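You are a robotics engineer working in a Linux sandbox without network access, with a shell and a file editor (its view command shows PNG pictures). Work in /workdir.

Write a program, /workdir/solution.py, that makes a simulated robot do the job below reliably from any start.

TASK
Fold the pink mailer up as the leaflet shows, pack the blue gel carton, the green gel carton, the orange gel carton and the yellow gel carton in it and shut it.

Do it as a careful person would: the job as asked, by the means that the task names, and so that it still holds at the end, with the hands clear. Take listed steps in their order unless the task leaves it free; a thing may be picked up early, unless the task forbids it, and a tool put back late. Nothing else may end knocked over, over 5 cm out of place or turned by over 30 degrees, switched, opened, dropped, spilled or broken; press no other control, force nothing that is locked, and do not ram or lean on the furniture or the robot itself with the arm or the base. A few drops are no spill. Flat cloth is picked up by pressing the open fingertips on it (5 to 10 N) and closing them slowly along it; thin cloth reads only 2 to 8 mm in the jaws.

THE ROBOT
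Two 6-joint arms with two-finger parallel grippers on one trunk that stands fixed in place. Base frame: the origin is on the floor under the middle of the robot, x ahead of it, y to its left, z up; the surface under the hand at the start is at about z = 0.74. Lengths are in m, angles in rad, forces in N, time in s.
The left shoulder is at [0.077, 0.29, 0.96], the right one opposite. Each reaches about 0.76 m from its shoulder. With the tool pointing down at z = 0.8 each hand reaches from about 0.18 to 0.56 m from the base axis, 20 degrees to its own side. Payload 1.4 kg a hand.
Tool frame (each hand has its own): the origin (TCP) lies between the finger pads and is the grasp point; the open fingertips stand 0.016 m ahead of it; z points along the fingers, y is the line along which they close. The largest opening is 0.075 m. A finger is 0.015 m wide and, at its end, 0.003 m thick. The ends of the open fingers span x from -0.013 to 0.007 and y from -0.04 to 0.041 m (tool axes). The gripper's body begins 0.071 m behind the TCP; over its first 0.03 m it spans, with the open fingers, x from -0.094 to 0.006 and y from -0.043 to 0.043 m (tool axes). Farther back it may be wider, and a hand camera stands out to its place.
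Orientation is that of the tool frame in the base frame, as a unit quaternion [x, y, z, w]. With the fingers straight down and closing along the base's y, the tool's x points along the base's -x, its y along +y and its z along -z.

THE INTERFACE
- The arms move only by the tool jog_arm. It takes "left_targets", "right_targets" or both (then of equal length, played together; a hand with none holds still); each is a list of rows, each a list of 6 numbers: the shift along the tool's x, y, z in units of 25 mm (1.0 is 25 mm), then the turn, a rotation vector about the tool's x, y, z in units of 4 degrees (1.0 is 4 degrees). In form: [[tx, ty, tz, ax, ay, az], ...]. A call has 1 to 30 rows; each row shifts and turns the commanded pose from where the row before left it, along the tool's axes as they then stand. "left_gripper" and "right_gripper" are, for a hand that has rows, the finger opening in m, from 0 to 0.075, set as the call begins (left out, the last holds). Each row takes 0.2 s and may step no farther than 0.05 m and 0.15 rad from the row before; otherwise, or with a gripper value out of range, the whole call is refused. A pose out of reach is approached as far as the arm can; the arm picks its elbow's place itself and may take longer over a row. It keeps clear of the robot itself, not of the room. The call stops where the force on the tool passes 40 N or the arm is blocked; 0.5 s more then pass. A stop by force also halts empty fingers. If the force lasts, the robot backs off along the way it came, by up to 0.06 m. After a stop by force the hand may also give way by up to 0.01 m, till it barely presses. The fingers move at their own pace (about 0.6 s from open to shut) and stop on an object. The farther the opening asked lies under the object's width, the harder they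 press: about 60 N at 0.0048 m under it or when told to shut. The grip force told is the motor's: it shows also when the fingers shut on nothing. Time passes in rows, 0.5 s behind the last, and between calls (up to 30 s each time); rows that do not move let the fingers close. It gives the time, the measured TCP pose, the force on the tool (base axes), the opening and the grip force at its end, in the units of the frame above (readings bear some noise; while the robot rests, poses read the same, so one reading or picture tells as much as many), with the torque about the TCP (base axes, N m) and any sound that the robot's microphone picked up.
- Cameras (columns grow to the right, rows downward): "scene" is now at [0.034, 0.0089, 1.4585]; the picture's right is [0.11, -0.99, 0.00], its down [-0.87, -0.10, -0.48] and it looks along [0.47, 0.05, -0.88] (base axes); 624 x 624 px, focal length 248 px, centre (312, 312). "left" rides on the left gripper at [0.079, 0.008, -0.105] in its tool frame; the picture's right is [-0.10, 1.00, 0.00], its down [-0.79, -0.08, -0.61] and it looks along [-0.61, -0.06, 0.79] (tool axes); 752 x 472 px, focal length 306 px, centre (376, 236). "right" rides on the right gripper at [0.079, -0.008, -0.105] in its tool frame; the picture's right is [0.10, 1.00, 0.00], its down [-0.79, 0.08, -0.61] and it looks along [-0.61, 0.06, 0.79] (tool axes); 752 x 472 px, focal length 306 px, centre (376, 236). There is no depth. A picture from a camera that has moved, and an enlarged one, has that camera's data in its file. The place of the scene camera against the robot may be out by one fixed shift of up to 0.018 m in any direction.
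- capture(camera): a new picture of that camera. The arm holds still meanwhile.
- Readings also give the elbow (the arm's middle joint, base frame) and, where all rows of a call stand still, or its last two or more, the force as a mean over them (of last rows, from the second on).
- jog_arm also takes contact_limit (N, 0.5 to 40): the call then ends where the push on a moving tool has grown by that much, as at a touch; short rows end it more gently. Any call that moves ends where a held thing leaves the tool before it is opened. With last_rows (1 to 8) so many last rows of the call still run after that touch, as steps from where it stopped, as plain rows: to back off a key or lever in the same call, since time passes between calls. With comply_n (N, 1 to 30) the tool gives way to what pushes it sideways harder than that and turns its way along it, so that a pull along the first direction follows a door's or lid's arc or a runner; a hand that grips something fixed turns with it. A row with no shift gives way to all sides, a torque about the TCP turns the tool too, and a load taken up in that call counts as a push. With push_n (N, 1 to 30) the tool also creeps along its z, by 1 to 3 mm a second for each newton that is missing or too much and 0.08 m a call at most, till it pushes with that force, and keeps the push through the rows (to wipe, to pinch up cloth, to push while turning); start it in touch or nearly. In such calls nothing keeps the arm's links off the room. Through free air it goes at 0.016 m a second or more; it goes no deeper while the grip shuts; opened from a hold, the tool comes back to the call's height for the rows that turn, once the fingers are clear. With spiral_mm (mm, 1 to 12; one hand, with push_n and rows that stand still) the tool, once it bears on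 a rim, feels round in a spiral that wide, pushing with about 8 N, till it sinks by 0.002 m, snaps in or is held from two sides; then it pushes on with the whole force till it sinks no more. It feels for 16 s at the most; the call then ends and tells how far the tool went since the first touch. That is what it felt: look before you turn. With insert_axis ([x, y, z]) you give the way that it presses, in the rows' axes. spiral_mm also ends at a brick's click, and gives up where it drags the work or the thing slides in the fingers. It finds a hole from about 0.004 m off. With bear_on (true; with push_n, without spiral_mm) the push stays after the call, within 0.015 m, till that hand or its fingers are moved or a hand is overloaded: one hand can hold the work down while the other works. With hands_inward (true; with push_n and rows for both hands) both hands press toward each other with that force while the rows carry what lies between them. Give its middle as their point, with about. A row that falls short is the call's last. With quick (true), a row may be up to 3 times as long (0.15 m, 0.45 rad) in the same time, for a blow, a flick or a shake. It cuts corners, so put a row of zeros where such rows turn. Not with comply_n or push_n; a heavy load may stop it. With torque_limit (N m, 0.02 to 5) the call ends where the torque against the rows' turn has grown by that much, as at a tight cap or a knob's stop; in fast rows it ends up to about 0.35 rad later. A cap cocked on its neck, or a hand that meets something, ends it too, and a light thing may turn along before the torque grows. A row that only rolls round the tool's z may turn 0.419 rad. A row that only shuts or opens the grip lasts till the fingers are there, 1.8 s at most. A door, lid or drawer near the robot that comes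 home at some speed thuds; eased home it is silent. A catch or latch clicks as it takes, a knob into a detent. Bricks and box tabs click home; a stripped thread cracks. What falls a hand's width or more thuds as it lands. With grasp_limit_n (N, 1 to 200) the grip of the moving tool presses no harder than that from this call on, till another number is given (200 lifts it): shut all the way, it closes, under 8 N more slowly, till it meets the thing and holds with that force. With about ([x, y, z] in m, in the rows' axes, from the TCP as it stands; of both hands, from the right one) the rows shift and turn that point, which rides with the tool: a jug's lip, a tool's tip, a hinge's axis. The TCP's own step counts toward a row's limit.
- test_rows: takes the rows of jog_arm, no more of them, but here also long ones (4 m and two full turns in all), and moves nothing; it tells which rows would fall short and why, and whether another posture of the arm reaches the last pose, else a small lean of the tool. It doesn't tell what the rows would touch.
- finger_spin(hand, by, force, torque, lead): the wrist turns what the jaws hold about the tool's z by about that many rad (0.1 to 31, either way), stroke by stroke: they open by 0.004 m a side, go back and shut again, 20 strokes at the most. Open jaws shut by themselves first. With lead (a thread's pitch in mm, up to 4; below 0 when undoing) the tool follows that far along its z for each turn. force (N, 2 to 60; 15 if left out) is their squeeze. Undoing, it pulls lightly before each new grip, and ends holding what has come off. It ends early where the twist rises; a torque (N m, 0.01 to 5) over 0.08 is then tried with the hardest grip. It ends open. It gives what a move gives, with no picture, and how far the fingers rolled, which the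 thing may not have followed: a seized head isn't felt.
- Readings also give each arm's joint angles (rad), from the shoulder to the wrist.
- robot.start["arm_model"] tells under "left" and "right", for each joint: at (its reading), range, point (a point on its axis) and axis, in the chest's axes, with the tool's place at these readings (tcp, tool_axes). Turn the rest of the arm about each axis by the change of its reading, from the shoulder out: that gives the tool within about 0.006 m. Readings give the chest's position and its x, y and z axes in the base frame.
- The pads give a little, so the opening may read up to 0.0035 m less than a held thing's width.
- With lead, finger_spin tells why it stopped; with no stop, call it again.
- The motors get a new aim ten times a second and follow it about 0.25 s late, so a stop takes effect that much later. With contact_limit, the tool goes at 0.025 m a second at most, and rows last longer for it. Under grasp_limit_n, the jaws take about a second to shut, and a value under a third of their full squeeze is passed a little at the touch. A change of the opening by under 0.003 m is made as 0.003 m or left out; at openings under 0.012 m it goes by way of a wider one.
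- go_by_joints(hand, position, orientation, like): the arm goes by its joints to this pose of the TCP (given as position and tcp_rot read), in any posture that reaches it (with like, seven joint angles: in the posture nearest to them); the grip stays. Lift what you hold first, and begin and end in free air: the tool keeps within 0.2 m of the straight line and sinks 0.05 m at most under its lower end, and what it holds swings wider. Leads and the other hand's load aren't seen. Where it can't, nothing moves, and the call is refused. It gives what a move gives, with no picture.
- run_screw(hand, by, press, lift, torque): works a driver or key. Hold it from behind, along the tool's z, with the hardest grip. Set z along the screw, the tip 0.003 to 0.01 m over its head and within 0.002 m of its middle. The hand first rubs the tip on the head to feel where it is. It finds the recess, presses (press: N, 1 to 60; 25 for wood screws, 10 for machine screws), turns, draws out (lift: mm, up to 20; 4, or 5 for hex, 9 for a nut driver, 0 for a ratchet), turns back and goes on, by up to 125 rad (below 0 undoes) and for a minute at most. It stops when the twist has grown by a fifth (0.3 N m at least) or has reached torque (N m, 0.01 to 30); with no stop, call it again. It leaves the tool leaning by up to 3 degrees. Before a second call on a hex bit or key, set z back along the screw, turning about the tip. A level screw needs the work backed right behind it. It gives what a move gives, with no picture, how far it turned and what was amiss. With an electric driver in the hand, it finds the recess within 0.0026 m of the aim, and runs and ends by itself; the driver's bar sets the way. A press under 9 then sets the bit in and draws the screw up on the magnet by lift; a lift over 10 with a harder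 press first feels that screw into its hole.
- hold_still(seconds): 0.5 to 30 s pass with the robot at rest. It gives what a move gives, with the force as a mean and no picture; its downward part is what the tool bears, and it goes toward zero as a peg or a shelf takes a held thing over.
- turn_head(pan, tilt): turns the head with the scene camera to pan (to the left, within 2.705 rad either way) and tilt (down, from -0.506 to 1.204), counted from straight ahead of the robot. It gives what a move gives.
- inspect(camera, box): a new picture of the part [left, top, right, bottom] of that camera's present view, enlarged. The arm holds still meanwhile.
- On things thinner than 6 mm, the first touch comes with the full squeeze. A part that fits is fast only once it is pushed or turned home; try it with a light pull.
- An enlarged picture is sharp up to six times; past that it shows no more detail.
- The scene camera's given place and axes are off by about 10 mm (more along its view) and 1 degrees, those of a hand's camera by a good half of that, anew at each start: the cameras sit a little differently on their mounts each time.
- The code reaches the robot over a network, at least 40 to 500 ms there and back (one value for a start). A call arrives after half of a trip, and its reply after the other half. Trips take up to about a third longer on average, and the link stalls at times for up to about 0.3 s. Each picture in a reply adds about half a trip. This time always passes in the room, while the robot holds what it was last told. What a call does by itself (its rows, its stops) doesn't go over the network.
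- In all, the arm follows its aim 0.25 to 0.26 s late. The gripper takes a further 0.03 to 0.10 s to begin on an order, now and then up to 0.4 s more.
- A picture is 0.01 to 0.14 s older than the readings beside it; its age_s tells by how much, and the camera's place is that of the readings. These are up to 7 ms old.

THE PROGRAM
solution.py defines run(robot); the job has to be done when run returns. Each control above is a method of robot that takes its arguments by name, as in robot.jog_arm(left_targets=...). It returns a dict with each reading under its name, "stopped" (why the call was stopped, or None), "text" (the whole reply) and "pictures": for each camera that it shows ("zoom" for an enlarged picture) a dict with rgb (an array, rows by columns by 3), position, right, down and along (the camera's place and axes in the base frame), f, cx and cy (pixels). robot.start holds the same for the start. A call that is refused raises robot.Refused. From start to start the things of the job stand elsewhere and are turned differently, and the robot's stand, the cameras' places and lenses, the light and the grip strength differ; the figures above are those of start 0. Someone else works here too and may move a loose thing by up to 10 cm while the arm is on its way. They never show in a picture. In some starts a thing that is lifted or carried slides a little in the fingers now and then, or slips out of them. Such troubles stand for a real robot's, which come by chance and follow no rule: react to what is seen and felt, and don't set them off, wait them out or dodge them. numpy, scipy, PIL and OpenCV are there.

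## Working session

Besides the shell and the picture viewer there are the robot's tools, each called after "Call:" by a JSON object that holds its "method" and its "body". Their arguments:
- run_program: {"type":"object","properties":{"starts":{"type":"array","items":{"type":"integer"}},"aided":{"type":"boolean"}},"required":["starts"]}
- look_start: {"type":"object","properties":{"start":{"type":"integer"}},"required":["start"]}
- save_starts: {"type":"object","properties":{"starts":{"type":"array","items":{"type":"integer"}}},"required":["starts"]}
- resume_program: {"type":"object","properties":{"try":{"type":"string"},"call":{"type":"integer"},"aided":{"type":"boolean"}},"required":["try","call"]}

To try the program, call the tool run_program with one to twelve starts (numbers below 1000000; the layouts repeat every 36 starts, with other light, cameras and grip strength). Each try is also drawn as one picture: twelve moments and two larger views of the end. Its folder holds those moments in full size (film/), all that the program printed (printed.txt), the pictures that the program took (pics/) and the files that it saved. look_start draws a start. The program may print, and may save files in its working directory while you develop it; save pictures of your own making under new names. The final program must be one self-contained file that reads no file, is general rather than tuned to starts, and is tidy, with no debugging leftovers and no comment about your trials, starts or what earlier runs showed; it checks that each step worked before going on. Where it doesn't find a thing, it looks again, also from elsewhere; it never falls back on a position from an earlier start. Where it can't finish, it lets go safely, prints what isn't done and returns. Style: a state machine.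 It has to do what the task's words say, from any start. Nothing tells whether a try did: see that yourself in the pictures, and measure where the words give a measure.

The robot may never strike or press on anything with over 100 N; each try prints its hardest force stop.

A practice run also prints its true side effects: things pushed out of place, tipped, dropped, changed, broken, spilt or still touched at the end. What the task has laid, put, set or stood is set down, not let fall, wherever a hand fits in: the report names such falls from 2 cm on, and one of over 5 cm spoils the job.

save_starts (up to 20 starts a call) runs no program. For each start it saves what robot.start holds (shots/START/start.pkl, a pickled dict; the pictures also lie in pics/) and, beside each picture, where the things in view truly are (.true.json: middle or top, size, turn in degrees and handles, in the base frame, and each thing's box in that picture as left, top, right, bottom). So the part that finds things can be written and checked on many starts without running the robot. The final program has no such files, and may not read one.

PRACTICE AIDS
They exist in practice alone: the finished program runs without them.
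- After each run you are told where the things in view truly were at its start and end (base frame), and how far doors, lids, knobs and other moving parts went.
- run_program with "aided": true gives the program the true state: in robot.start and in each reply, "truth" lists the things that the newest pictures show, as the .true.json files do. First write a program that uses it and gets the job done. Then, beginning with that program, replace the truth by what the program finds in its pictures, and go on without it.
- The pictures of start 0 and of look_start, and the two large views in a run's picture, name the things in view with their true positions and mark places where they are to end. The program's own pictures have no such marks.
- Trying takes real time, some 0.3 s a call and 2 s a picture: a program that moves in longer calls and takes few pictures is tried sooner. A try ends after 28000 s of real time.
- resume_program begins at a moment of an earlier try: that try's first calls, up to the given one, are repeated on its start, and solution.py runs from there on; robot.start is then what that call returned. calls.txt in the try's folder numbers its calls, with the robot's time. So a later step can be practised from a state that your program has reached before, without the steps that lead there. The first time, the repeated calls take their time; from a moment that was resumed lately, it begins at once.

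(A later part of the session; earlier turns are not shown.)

```bash
cd /workdir && ls && wc -l src/*.py exp/*.py dev/*.py
```

```text
build.py
dev
exp
geo.py
pics
runs
shots
solution.py
src
start0
tab.py
topdown.py
    58 src/00_head.py
    68 src/10_kin.py
    97 src/20_card.py
   200 src/30_world.py
   140 src/35_tracks.py
   416 src/37_moves.py
    48 src/38_steps.py
   191 src/40_motion.py
   203 src/60_hands.py
    21 exp/a.py
    13 exp/b.py
    30 exp/cal1.py
    85 exp/common.py
    65 exp/pry.py
    43 exp/pry1.py
     9 exp/pry2.py
    51 dev/card0.py
  1437 dev/core.py
    13 dev/f2.py
    18 dev/f3.py
    15 dev/f4.py
    31 dev/f5.py
    55 dev/feas.py
    14 dev/fit0.py
    19 dev/fm.py
    14 dev/fmap.py
     6 dev/io0.py
    12 dev/lg.py
   102 dev/lib0.py
    44 dev/mock.py
    13 dev/mont.py
    28 dev/ov.py
    34 dev/rollsim.py
    17 dev/t1.py
    45 dev/t2.py
    22 dev/t3.py
    14 dev/t4.py
    21 dev/t5.py
    17 dev/v1.py
  3729 total
```

```bash
cd /workdir && cat src/00_head.py src/10_kin.py src/20_card.py src/30_world.py
```

```text
"""Fold the pink mailer, pack the four gel cartons and shut it.

Lengths are in mm and angles in rad, unless a name or comment says otherwise.
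"""
import re

import cv2
import numpy as np
from scipy.ndimage import gaussian_filter1d, map_coordinates, minimum_filter1d
from scipy.optimize import least_squares
from scipy.spatial.transform import Rotation

DEG = np.pi / 180
TABLE = 740.0
UP = np.array([0.0, 0.0, 1.0])


class Trouble(Exception):
    """A step could not be planned or did not work."""


def turn(vector):
    """Rotation matrices of rotation vectors."""
    vector = np.asarray(vector, float)
    return Rotation.from_rotvec(vector.reshape(-1, 3)).as_matrix().reshape(vector.shape + (3,))


def turn_vector(matrix):
    """Rotation vectors of rotation matrices."""
    return Rotation.from_matrix(matrix.reshape(-1, 3, 3)).as_rotvec().reshape(matrix.shape[:-1])


def about(axis, angle):
    """Rotation matrices about the x (0), y (1) or z (2) axis."""
    angle = np.asarray(angle, float)
    i, j = (axis + 1) % 3, (axis + 2) % 3
    matrix = np.zeros(angle.shape + (3, 3))
    matrix[..., axis, axis] = 1
    matrix[..., i, i] = matrix[..., j, j] = np.cos(angle)
    matrix[..., j, i] = np.sin(angle)
    matrix[..., i, j] = -np.sin(angle)
    return matrix


def unit(vector):
    vector = np.asarray(vector, float)
    return vector / (np.linalg.norm(vector, axis=-1, keepdims=True) + 1e-12)


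def tool_axes(z, x):
    """Tool orientation with the fingers along z and the x axis as near to x as can be."""
    z, x = unit(z), np.asarray(x, float)
    x = unit(x - z * (x * z).sum(-1, keepdims=True))
    return np.stack([x, np.cross(z, x), np.broadcast_to(z, x.shape)], -1)


def apply(matrix, vector):
    return np.einsum('...ij,...j->...i', matrix, vector)
# ---------------------------------------------------------------- arm kinematics

UPPER_ARM, FOREARM, WRIST_LINK, SHOULDER_OUT, ELBOW_ZERO = 264.0, 252.2, 73.7, 20.0, 0.2402
WRIST_TO_TCP = np.array([44.0, 0.0, 166.6])
JOINT_LOW = np.array([-2.5, -1.536, 0.42, -1.536, -1.536, -2.059])
JOINT_HIGH = np.array([2.5, 2.059, 3.054, 1.536, 1.536, 2.059])
STIFFNESS = np.array([80.0, 80.0, 80.0, 10.0, 10.0, 10.0]) * 1000
TIP = np.array([0.0, 0.0, 16.0])


def arm_base(side):
    return np.array([60.0, 300.0 * side, 960.0])


def arm_chain(q, side):
    """Shoulder, elbow, the two wrist joints, the TCP and the tool axes at joint angles q."""
    swing, shoulder, elbow, bend, yaw, roll = np.moveaxis(np.asarray(q, float), -1, 0)
    pitch = shoulder + elbow + bend
    out = np.stack([np.cos(swing), np.sin(swing), 0 * swing], -1)
    points = [arm_base(side) + SHOULDER_OUT * out]
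    for length, angle in ((UPPER_ARM, shoulder), (FOREARM, shoulder + elbow - ELBOW_ZERO), (WRIST_LINK, pitch)):
        points.append(points[-1] + length * (np.sin(angle)[..., None] * out + np.cos(angle)[..., None] * UP))
    axes = about(2, swing) @ about(1, pitch) @ about(0, -yaw) @ about(2, roll)
    return points, points[-1] + axes @ WRIST_TO_TCP, axes


def tool_pose(q, side):
    return arm_chain(q, side)[1:]


def joints_for(tcp, axes, side):
    """Joint angles that give a tool pose; nan where it is out of reach."""
    wrist = tcp - axes @ WRIST_TO_TCP - arm_base(side)
    swing = np.arctan2(wrist[..., 1], wrist[..., 0])
    local = about(2, -swing) @ axes
    pitch = np.arctan2(local[..., 0, 2], local[..., 2, 2]) % (2 * np.pi)
    yaw = np.arcsin(np.clip(local[..., 1, 2], -1, 1))
    roll = np.arctan2(local[..., 1, 0], local[..., 1, 1])
    out = np.hypot(wrist[..., 0], wrist[..., 1]) - SHOULDER_OUT - WRIST_LINK * np.sin(pitch)
    up = wrist[..., 2] - WRIST_LINK * np.cos(pitch)
    cosine = (out ** 2 + up ** 2 - UPPER_ARM ** 2 - FOREARM ** 2) / (2 * UPPER_ARM * FOREARM)
    fold = np.where(abs(cosine) <= 1, np.arccos(np.clip(cosine, -1, 1)), np.nan)
    shoulder = np.arctan2(out, up) - np.arctan2(FOREARM * np.sin(fold), UPPER_ARM + FOREARM * np.cos(fold))
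    elbow = fold + ELBOW_ZERO
    return np.stack([swing, shoulder, elbow, pitch - shoulder - elbow, yaw, roll], -1)


def spot_rates(q, side, spot):
    """How a spot of the tool moves with each joint (one row for each joint)."""
    tcp, axes = tool_pose(q[..., None, :] + 1e-5 * np.eye(7, 6), side)
    places = tcp + apply(axes, spot)
    return (places[..., :6, :] - places[..., 6:, :]) / 1e-5


def joint_room(q):
    """How far the nearest joint is from its end; negative where q is not feasible."""
    return np.nan_to_num(np.minimum(q - JOINT_LOW, JOINT_HIGH - q).min(-1), nan=-1.0)


def gravity_load(q):
    """Rough torque (N m) that the arm's weight puts on each joint."""
    def energy(angles):
        (_, elbow, bend, wrist), _, axes = arm_chain(angles, 1)
        hand = wrist + axes @ np.array([8.0, 0.0, 75.0])
        return 9.81e-3 * (1.15 * elbow + 0.5 * bend + 0.8 * wrist + 0.7 * hand)[..., 2]
    q = np.asarray(q, float)[..., None, :]
    step = 1e-4 * np.eye(6)
    return (energy(q + step) - energy(q - step)) / 2e-4
# ---------------------------------------------------------------- the mailer
# Its own frame: u to the right, v from the front wall toward the lid, w up from the middle of the board.

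BOARD = 2.8
HALF_DEPTH, HALF_WIDTH, WALL = 66.5, 108.3, 63.0
EAR_AT, WING_AT, LID_AT, TUCK_AT, LID_DEPTH = 105.0, 96.6, 129.5, 258.5, 129.0
EAR_SHAPE = [(105, 69.8), (163.5, 69.8), (167.2, 73.3), (167.2, 111.8), (142.2, 125.1), (105, 127.8)]
WING_SHAPE = [(96.6, 131.8), (106.1, 133.8), (115.5, 138.9), (124.8, 147.3), (134.1, 158.4), (143.3, 174.2),
              (150.6, 187.2), (150.6, 233.5), (96.6, 251.9)]
TUCK_SHAPE = [(92.4, 258.5), (92.4, 293), (90, 303.5), (83, 311.5), (71, 315)]
SIDES = {1: 'right', -1: 'left'}


class Panel:
    """A rigid part of the blank: its outline when flat and the crease that joins it to its parent."""

    def __init__(self, parent, hinge, outward, outline):
        self.parent = parent
        self.hinge = np.array([*hinge, 0.0])
        self.outward = np.array([*outward, 0.0])
        self.axis = np.cross(self.outward, UP)
        outline = np.array(outline, float)
        edges = np.roll(outline, -1, 0) - outline
        if (outline[:, 0] * edges[:, 1] - outline[:, 1] * edges[:, 0]).sum() < 0:
            outline = outline[::-1]
            edges = np.roll(outline, -1, 0) - outline
        self.outline = np.c_[outline, np.zeros(len(outline))]
        self.normals = unit(np.c_[edges[:, 1], -edges[:, 0], np.zeros(len(outline))])
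        self.offsets = (self.normals * self.outline).sum(1)
        self.middle = self.outline.mean(0)
        self.radius = np.linalg.norm(self.outline - self.middle, axis=1).max()


def make_panels():
    def rectangle(u0, u1, v0, v1):
        return [(u0, v0), (u1, v0), (u1, v1), (u0, v1)]

    panels = {
        'base': Panel(None, (0, 0), (0, 1), rectangle(-HALF_WIDTH, HALF_WIDTH, -HALF_DEPTH, HALF_DEPTH)),
        'front': Panel('base', (0, -HALF_DEPTH), (0, -1), rectangle(-EAR_AT, EAR_AT, -LID_AT, -HALF_DEPTH)),
        'back': Panel('base', (0, HALF_DEPTH), (0, 1), rectangle(-EAR_AT, EAR_AT, HALF_DEPTH, LID_AT)),
        'lid': Panel('back', (0, LID_AT), (0, 1), rectangle(-WING_AT, WING_AT, LID_AT, TUCK_AT)),
        'tuck': Panel('lid', (0, TUCK_AT), (0, 1), TUCK_SHAPE + [(-u, v) for u, v in TUCK_SHAPE[::-1]])}
    for side, name in SIDES.items():
        for part, parent, at, shape in (
                ('front ear', 'front', EAR_AT, [(u, -v) for u, v in EAR_SHAPE]),
                ('back ear', 'back', EAR_AT, EAR_SHAPE),
                ('outer', 'base', HALF_WIDTH, rectangle(HALF_WIDTH, 171.3, -68, 68)),
                ('top', name + ' outer', 171.3, rectangle(171.3, 178.1, -64.4, 64.4)),
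                ('inner', name + ' top', 178.1, [(178.1, -64.3), (238.9, -60.8), (238.9, 60.8), (178.1, 64.3)]),
                ('wing', 'lid', WING_AT, WING_SHAPE)):
            panels[f'{name} {part}'] = Panel(parent, (side * at, 0), (side, 0), [(side * u, v) for u, v in shape])
    return panels


PANELS = make_panels()


class Mailer:
    """Where the mailer lies and how far each crease is folded."""

    def __init__(self, place, axes, angles=None):
        self.place, self.axes = np.array(place, float), axes
        self.angles = {**dict.fromkeys(PANELS, 0.0), **(angles or {})}
        self.frames = {'base': (self.place, axes)}
        for name, panel in PANELS.items():
            if panel.parent:
                origin, parent_axes = self.frames[panel.parent]
                own_axes = parent_axes @ about(int(panel.axis[0] == 0), panel.axis.sum() * self.angles[name])
                self.frames[name] = origin + (parent_axes - own_axes) @ panel.hinge, own_axes

    @classmethod
    def lying(cls, x, y, heading, angles=None):
        return cls((x, y, TABLE + BOARD / 2), about(2, heading), angles)

    @property
    def heading(self):
        return np.arctan2(self.axes[1, 0], self.axes[0, 0])

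    def folded(self, angles):
        return Mailer(self.place, self.axes, {**self.angles, **angles})

    def point(self, name, flat):
        """Where points of a panel, given as on the flat blank, are now."""
        origin, axes = self.frames[name]
        return origin + np.asarray(flat, float) @ axes.T

    def way(self, name, flat):
        return np.asarray(flat, float) @ self.frames[name][1].T

    def distance(self, name, points):
        """Distance of points from a panel's surface."""
        panel, (origin, axes) = PANELS[name], self.frames[name]
        normals = np.vstack([panel.normals, UP]) @ axes.T
        offsets = np.append(panel.offsets, 0) + normals @ origin
        values = normals.astype(points.dtype) @ points.T - offsets[:, None].astype(points.dtype)
        return np.hypot(np.maximum(values[:-1].max(0), 0), values[-1]) - BOARD / 2
# ---------------------------------------------------------------- room for the arms
# An arm is a set of balls; the fingers, which have to work close to the card, get many small ones.

WANTED_ROOM, LEAST_ROOM = 12.0, 5.0


def finger_balls():
    balls = []
    for z, thickness, count in ((14.5, 3, 3), (11, 3.5, 3), (7, 4.3, 3), (2, 5, 4), (-4, 6.2, 4), (-11, 7.7, 4),
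                                (-19, 9.8, 4), (-28, 12.5, 4), (-39, 16, 4), (-52, 21, 4), (-63, 22, 4)):
        back = max(-7 - 1.04 * (16 - z), -92)
        for x in np.linspace(7 - thickness / 2, back + thickness / 2 + 1.5, count):
            balls.append((x, thickness / 2, z, thickness / 2))
    return np.array(balls)


FINE_FINGER = finger_balls()
ROUGH_FINGER = np.array([(0, 2, 10, 8), (-8, 3, -8, 15), (-10, 7, -36, 19), (-42, 7, -36, 17), (-10, 11, -60, 19),
                         (-45, 11, -60, 19), (-76, 11, -60, 17)], float)
PALM = np.array([(x, y, -86, 16) for x in (-78, -55, -32, -10) for y in (-28, 0, 28)]
                + [(-44, 0, -114, 31), (-44, 0, -140, 31), (-44, 0, -168, 37), (86, 0, -118, 23)]
                + [(x, 0, -126, 12) for x in (0, 20, 40, 60)], float)
# The link, how far along it, how far above it, and the radius.
LINKS = np.array([(0, 0.35, 0, 45), (0, 0.6, 0, 45), (0, 0.82, 0, 48), (1, 0.0, 0, 55), (1, 0.0, 55, 50), (1, 0.25, 30, 55),
                  (1, 0.45, 25, 40), (1, 0.62, 15, 38), (1, 0.8, 8, 36), (2, 0.0, 0, 40), (2, 0.5, 0, 38),
                  (2, 0.1, 35, 38), (2, 0.5, 62, 37), (2, 1.0, 48, 33), (2, 1.0, 72, 37)])


def hand_balls(gap, finger=ROUGH_FINGER):
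    """The hand's balls in the tool frame (x, y, z, radius), the fingers' first."""
    finger = finger + (0, gap / 2, 0, 0)
    return np.vstack([finger, finger * (1, -1, 1, 1), PALM])


def placed(balls, tcp, axes):
    middles = tcp[..., None, :] + balls[:, :3] @ np.swapaxes(axes, -1, -2)
    return np.concatenate([middles, np.broadcast_to(balls[:, 3:], middles.shape[:-1] + (1,))], -1).astype('f4')


def link_balls(joints):
    joints, link = np.stack(joints, -2), LINKS[:, 0].astype(int)
    spans = np.diff(joints, axis=-2)
    above = unit(np.cross(spans, np.cross(spans[..., :1, :], spans[..., 1:2, :])))
    middles = joints[..., link, :] + LINKS[:, 1:2] * spans[..., link, :] + LINKS[:, 2:3] * above[..., link, :]
    return np.concatenate([middles, np.broadcast_to(LINKS[:, 3:], middles.shape[:-1] + (1,))], -1).astype('f4')


def arm_balls(q, side, gap):
    joints, tcp, axes = arm_chain(q, side)
    return np.concatenate([placed(hand_balls(gap), tcp, axes), link_balls(joints)], -2)


def card_room(mailer, balls, wanted, names=PANELS):
    """Free distance of each ball from the named panels and the table, exact up to the wanted one."""
    points, radii = np.ascontiguousarray(balls[..., :3]).reshape(-1, 3), balls[..., 3].ravel()
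    result = points[:, 2] - TABLE
    for name in names:
        origin, axes = mailer.frames[name]
        near = np.flatnonzero(abs(points @ axes[:, 2].astype('f4') - np.float32(origin @ axes[:, 2]))
                              < radii + (wanted + BOARD))
        if len(near):
            result[near] = np.minimum(result[near], mailer.distance(name, points[near]))
    return (result - radii).reshape(balls.shape[:-1])


def hand_room(mailer, tcp, axes, gap, wanted, touch=False, held=()):
    """Least free distance of the hand from the card and the table; the fingers may meet the held panels.

    With touch, the distance of a finger's part counts the more, the nearer that part is to the tip.
    """
    balls = hand_balls(gap, FINE_FINGER)
    fingers = 2 * len(FINE_FINGER)
    room = card_room(mailer, placed(balls[fingers:], tcp, axes), wanted).min(-1)
    free = room > 0
    finger_room = card_room(mailer, placed(balls[:fingers], tcp[free], axes[free]), wanted, PANELS.keys() - set(held))
    if touch:
        share = np.clip((np.linalg.norm(balls[:fingers, ::2] - TIP[::2], axis=1) - 8) / 75, 0, 1)
        least, enough = -1.3 + share * (LEAST_ROOM + 1.3), -0.8 + share * (WANTED_ROOM + 0.8)
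        finger_room = LEAST_ROOM + (finger_room - least) * (WANTED_ROOM - LEAST_ROOM) / (enough - least)
    room[free] = np.minimum(room[free], finger_room.min(-1))
    return np.minimum(room, wanted)


def ball_room(balls, others, wanted):
    """Free distance of each ball from a set of other balls, exact up to the wanted one."""
    flat = balls.reshape(-1, 4)
    low, high = (others[:, :3] - others[:, 3:]).min(0), (others[:, :3] + others[:, 3:]).max(0)
    near = np.flatnonzero(np.maximum(low - flat[:, :3], flat[:, :3] - high).max(1) < flat[:, 3] + wanted)
    result = np.full(len(flat), 1e3, 'f4')
    centre = others[0, :3]
    far = others[:, :3] - centre
    for part in np.array_split(near, 1 + len(near) * len(others) // 1000000):
        own = flat[part, :3] - centre
        squares = (own ** 2).sum(1)[:, None] + (far ** 2).sum(1) - 2 * own @ far.T
        result[part] = (np.sqrt(np.maximum(squares, 0)) - others[:, 3]).min(1, initial=1e3) - flat[part, 3]
    return result.reshape(balls.shape[:-1])


class Block:
    """An upright box that the arms keep away from."""

    def __init__(self, middle, size, heading=0.0):
        self.middle, self.half = np.array(middle, 'f4'), np.array(size, 'f4') / 2
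        self.axes = about(2, heading).astype('f4')

    def room(self, balls):
        beyond = abs((balls[..., :3] - self.middle) @ self.axes) - self.half
        outside = np.maximum(beyond, 0)
        return np.sqrt(np.einsum('...i,...i', outside, outside)) - balls[..., 3]


TRUNK = [Block((30, 0, 820), (270, 860, 160)), Block((0, 0, 1200), (90, 90, 700)),
         Block((60, 300, 940), (110, 110, 140)), Block((60, -300, 940), (110, 110, 140))]
ARM_GAP = 14.0


class Scene:
    """All that one arm has to keep clear of."""

    def __init__(self, mailer, blocks=(), other=None, load=None):
        self.mailer, self.blocks, self.other, self.load = mailer, list(blocks), other, load

    def outer_room(self, q, side, gap, wanted):
        """Least free distance from all but the card and the table."""
        balls = arm_balls(q, side, gap)
        room = np.min([block.room(balls[:, :-len(LINKS)]).min(1) for block in TRUNK], axis=0)
        for block in self.blocks:
            room = np.minimum(room, block.room(balls).min(1))
        if self.other is not None:
            room = np.minimum(room, ball_room(balls, self.other, wanted + ARM_GAP).min(1) - ARM_GAP)
        return room

    def room(self, q, side, gap, wanted):
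        """Least free distance of the arm and its load in each posture of q, up to the wanted one."""
        joints, tcp, axes = arm_chain(q, side)
        rest = link_balls(joints)
        room = np.minimum(self.outer_room(q, side, gap, wanted), hand_room(self.mailer, tcp, axes, gap, wanted))
        if self.load is not None:
            load = placed(self.load, tcp, axes)
            rest = np.concatenate([rest, load], 1)
            room = np.min([room] + [block.room(load).min(1) for block in TRUNK + self.blocks], axis=0)
        return np.minimum(room, card_room(self.mailer, rest, wanted).min(1))


JOINT_REACH = np.array([450.0, 500.0, 400.0, 260.0, 190.0, 90.0])


def joint_line(a, b, step=8.0):
    """Postures from a (left out) to b, so close that no part of the arm moves much over step between two."""
    count = int(np.linalg.norm((b - a) * JOINT_REACH) / step) + 1
    return a + (b - a) * np.arange(1, count + 1)[:, None] / count


def find_path(scene, side, gap, start, goal, room=20.0):
    """Corner postures of a free path between two postures (two trees grown toward each other, then shortened)."""
    ends = np.array([start, goal])
    end_room = scene.room(ends, side, gap, room)

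    def free_part(a, b):
        line = joint_line(a, b)
        away = np.linalg.norm((line[:, None] - ends) * JOINT_REACH, axis=-1)
        needed = np.minimum(end_room - 1.5 + 0.1 * away, room - 0.01).min(1)
        blocked = np.flatnonzero(scene.room(line, side, gap, room) < needed)
        return (line, True) if not len(blocked) else (line[:blocked[0]], False)

    def trace(tree, index):
        return [] if index < 0 else trace(tree, tree[1][index]) + [tree[0][index]]

    def grow(tree, target, limit):
        spans = np.linalg.norm((np.array(tree[0]) - target) * JOINT_REACH, axis=1)
        near = int(spans.argmin())
        share = min(1.0, limit / max(spans[near], 1e-6))
        line, whole = free_part(tree[0][near], tree[0][near] + share * (target - tree[0][near]))
        if len(line):
            tree[0].append(line[-1] if whole else line[len(line) // 2])
            tree[1].append(near)
        return len(line) > 0, whole and share == 1.0

    if free_part(start, goal)[1]:
        return [start, goal]
    random = np.random.default_rng(0)
    trees = ([start], [-1]), ([goal], [-1])
    for attempt in range(3000):
        tree, other = trees[attempt % 2], trees[1 - attempt % 2]
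        centre = start + random.random() * (goal - start) if random.random() < 0.6 else tree[0][0]
        spread = random.choice([40, 100, 250]) / np.maximum(JOINT_REACH, 200)
        target = np.clip(centre + spread * random.normal(size=6), JOINT_LOW + 0.03, JOINT_HIGH - 0.03)
        if grow(tree, target, 150)[0] and grow(other, tree[0][-1], 1e9)[1]:
            break
    else:
        raise Trouble('no free path for the arm')
    path = trace(trees[0], len(trees[0][0]) - 1) + trace(trees[1], len(trees[1][0]) - 1)[-2::-1]
    for _ in range(40):
        if len(path) < 3:
            break
        i, j = sorted(random.choice(len(path) - 1, 2, replace=False))
        a, b = (path[k] + random.random() * (path[k + 1] - path[k]) for k in (i, j))
        if free_part(a, b)[1]:
            path = path[:i + 1] + [a, b] + path[j + 1:]
    return path
```

```bash
cd /workdir && cat src/35_tracks.py src/38_steps.py
```

```text
# ---------------------------------------------------------------- tracks
# A track is a row of stations in the mailer's frame. Each station offers the same number of tool poses (ways); the
# planner picks one way for each station, changing between neighbouring ways only.

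WANTED_JOINT_ROOM, LEAST_JOINT_ROOM, MOST_STRAIN = 0.3, 0.07, 0.16


def tool_grid():
    """Orientations of a tool that points down or aslant, and for each its neighbours."""
    ways = []
    for tilt in np.arange(0, 73, 12) * DEG:
        for heading in np.linspace(0, 2 * np.pi, max(1, round(28 * np.sin(tilt))), endpoint=False):
            lean = turn(tilt * np.array([np.cos(heading), np.sin(heading), 0]))
            ways.append(lean @ about(2, np.arange(20) * np.pi / 10) @ about(1, np.pi))
    ways = np.concatenate(ways)
    quaternions = Rotation.from_matrix(ways).as_quat().astype('f4')
    nearness = abs(quaternions @ quaternions.T)
    neighbours = np.argsort(-nearness, axis=1)[:, :13]
    apart = 2 * np.arccos(np.minimum(np.take_along_axis(nearness, neighbours, 1), 1))
    return ways, neighbours, 3 * apart ** 2


GRID, GRID_NEIGHBOURS, GRID_STEP_COST = tool_grid()


def at_origin(angles):
    return Mailer.lying(0, 0, 0, angles)


def shortfall(value, wanted, least):
    """0 from the wanted value up, 1 at the least one and infinite below it."""
    return np.where(value >= least, (np.maximum(wanted - value, 0) / (wanted - least)) ** 2, np.inf)


class Station:
    """Tool poses to choose from, the mailer's shape meanwhile and the force that the fingertips are to exert."""

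    def __init__(self, mailer, tips, axes, gap=0.0, touch=True, held=(), force=None, cost=0.0, spot=TIP):
        self.mailer, self.gap, self.touch, self.force = mailer, gap, touch, force
        self.axes, self.spot = axes, np.broadcast_to(spot, (len(axes), 3))
        self.tcp = tips - axes @ TIP
        self.cost = cost + np.zeros(len(axes))
        self.allow_for([mailer], held)

    def allow_for(self, shapes, held=()):
        """Add what it costs that the hand comes near the card in any of some shapes."""
        ways = np.flatnonzero(np.isfinite(self.cost))
        room = [hand_room(shape, self.tcp[ways], self.axes[ways], self.gap, WANTED_ROOM, self.touch, held) for shape in shapes]
        self.cost[ways] += shortfall(np.min(room, axis=0), WANTED_ROOM, LEAST_ROOM)


class Plan:
    """One arm's way along a track."""

    def __init__(self, track, side, ways, q, cost):
        self.track, self.side, self.ways, self.q, self.cost = track, side, ways, q, cost

    def balls(self):
        return np.concatenate([arm_balls(q, self.side, station.gap) for q, station in zip(self.q, self.track.stations)])


class Track:
    def __init__(self, stations, neighbours=None, step_cost=None, **facts):
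        count = len(stations[0].tcp)
        self.stations, self.facts = stations, facts
        self.neighbours = np.arange(count)[:, None] if neighbours is None else neighbours
        self.step_cost = np.zeros(self.neighbours.shape) if step_cost is None else step_cost
        self.cost = self.pruned(np.array([station.cost for station in stations]))

    def pruned(self, cost):
        """The costs, with the ways ruled out that no chain through all stations uses."""
        for order in (range(len(cost)), range(len(cost) - 1, -1, -1)):
            for before, now in zip(order, order[1:]):
                cost[now][np.isinf(cost[before][self.neighbours]).all(1)] = np.inf
        return cost

    def solve(self, mailer, side, blocks=(), other=None):
        """The cheapest plan for one arm with the mailer where it lies (or, from a list, at each station), or None."""
        cost, postures = self.cost.copy(), np.zeros(self.cost.shape + (6,))
        mailers = mailer if isinstance(mailer, list) else [mailer] * len(cost)
        for k, (station, mailer) in enumerate(zip(self.stations, mailers)):
            ways = np.flatnonzero(np.isfinite(cost[k] + (cost[k - 1][self.neighbours].min(1) if k else 0)))
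            postures[k, ways] = joints_for(station.tcp[ways] @ mailer.axes.T + mailer.place * (1, 1, 0),
                                           mailer.axes @ station.axes[ways], side)
            cost[k] += shortfall(joint_room(postures[k]), WANTED_JOINT_ROOM, LEAST_JOINT_ROOM)
            if np.isinf(cost[k]).all():
                return None
        cost = self.pruned(cost)
        checked = np.zeros(cost.shape, bool)
        for breadth in (0.3, 1.0, 3.0, np.inf):
            through, ways = self.cheapest(cost)
            if ways is None or checked[np.arange(len(ways)), ways].all():
                break
            for k, station in enumerate(self.stations):
                new = np.flatnonzero(~checked[k] & (through[k] < through[k].min() + breadth))
                if len(new):
                    cost[k, new] += self.arm_cost(station, new, Scene(mailers[k], blocks, other), side, postures[k, new])
                    checked[k, new] = True
        through, ways = self.cheapest(cost)
        if ways is None:
            return None
        return Plan(self, side, ways, postures[np.arange(len(ways)), ways], through[0].min() / len(ways))

    @staticmethod
    def arm_cost(station, ways, scene, side, q):
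        """What it costs that the arm comes near things, or that the command for a push comes near its limits."""
        shape = scene.mailer.folded(station.mailer.angles)
        room = np.minimum(scene.outer_room(q, side, station.gap, WANTED_ROOM),
                          card_room(shape, link_balls(arm_chain(q, side)[0]), WANTED_ROOM).min(1))
        cost = shortfall(room, WANTED_ROOM, LEAST_ROOM)
        if station.force is not None:
            command = q + spot_rates(q, side, station.spot[ways, None]) @ (shape.axes @ station.force) / STIFFNESS
            cost += shortfall(joint_room(command), 0.1, 0.04) + shortfall(-abs(command - q).max(1), -0.07, -MOST_STRAIN)
            cost += shortfall(Scene(None).outer_room(command, side, station.gap, WANTED_ROOM), WANTED_ROOM, LEAST_ROOM)
        return cost

    def cheapest(self, cost):
        """The cost of the best chain through each way of each station, and the best chain."""
        ahead, behind = cost.copy(), cost.copy()
        for k in range(1, len(cost)):
            behind[k] += (behind[k - 1][self.neighbours] + self.step_cost).min(1)
            ahead[-1 - k] += (ahead[-k][self.neighbours] + self.step_cost).min(1)
        if np.isinf(ahead[0]).all():
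            return None, None
        ways = [ahead[0].argmin()]
        for k in range(1, len(cost)):
            near = self.neighbours[ways[-1]]
            ways.append(near[(ahead[k][near] + self.step_cost[ways[-1]]).argmin()])
        return ahead + behind - np.where(np.isinf(cost), 0, cost), np.array(ways)


def solve_pair(work, hold, mailer, side, blocks):
    """Plans for a working arm and for the other arm, which holds the mailer down; None if they don't fit together."""
    first, holder = work.solve(mailer, side, blocks), hold.solve(mailer, -side, blocks)
    if not (first and holder):
        return None
    pairs = [(first, hold.solve(mailer, -side, blocks, first.balls()))]
    if not pairs[0][1] or pairs[0][1].cost > holder.cost + 0.3:
        pairs.append((work.solve(mailer, side, blocks, holder.balls()), holder))
    return min((pair for pair in pairs if all(pair)), key=lambda pair: pair[0].cost + pair[1].cost, default=None)
# ---------------------------------------------------------------- the choices for each step
# A choice is a track for the working arm and, where the mailer has to be held, one for the other arm.


def with_holder(track, us, vs, height=BOARD):
    count = len(track.stations)
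    shapes = [track.stations[k].mailer for k in (0, count // 3, count // 2, count - 5, count - 1)]
    return track, hold_track(shapes, [(u, v, height) for u in us for v in vs])


def on_wall(track, side):
    return with_holder(track, [side * 104.5], [-48, -32, -16], WALL + 4.0)


def choices(step, side, name, angles):
    """The ways to do a step."""
    away = [-side * u for u in (70, 45, 20)], [-30, 0, 30]
    if step == 'pry front':
        return [(pry_track(angles, 'front', 63.0, [-90.0, -60, -30, 30, 60, 90], 45 * DEG), None)]
    if step == 'fold front':
        return [(front_track(angles, lead * DEG, OVERFOLD), None) for lead in (0, 15, 30, 45)]
    if step == 'pry ear':
        return [(pry_track(angles, ear_names(side)[1], 62.2, [85.0, 92, 100], 48 * DEG, 12.0), None)]
    if step == 'raise back':
        return [(back_track(angles, side, 0.0, 62 * DEG), None)]
    if step == 'fold back':
        return [(back_track(angles, side, lead * DEG, OVERFOLD - DEG), None) for lead in (0, 20)]
    if step == 'pry side':
        return [(pry_track(angles, flap_names(side)[2], 60.8, [-12.0, 0, 12], 40 * DEG, 15.0), None),
                (pry_track(angles, flap_names(side)[2], 63.6, [-35.0, 35], 40 * DEG, 15.0), None)]
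    if step == 'fold ear':
        return [with_holder(ear_track(angles, name, 150 * DEG), [-70, -35, 0, 35, 70], [-30, 0, 30])]
    if step == 'lift side':
        return [with_holder(lift_track(angles, side, steepness), *away) for steepness in (1, 0.85)]
    if step == 'curl side':
        return [with_holder(curl_track(angles, side, 76 * DEG), *away)]
    if step == 'roll first':
        upright, cinch = {**angles, 'front': 91 * DEG, 'back': 91 * DEG}, cinch_track(angles, -side)
        return [(roll_track(upright, side, steepness), cinch) for steepness in (1, 0.85)]
    if step == 'roll side':
        return [with_holder(roll_track(angles, side, steepness), *away) for steepness in (1, 0.85)]
    if step == 'fold wing':
        return [on_wall(wing_track(angles, side, 148 * DEG), -side)]
    if step == 'fold tuck':
        return [on_wall(track, side) for lid in (0, -12) for track in [tuck_track(angles, lid * DEG, 110 * DEG)] for side in SIDES]
    if step == 'tuck in':
        return [on_wall(tuck_in_track(angles, side * along), side) for side in SIDES for along in (30.0, 0.0)]
    return [(shut_track(angles), None)]
```

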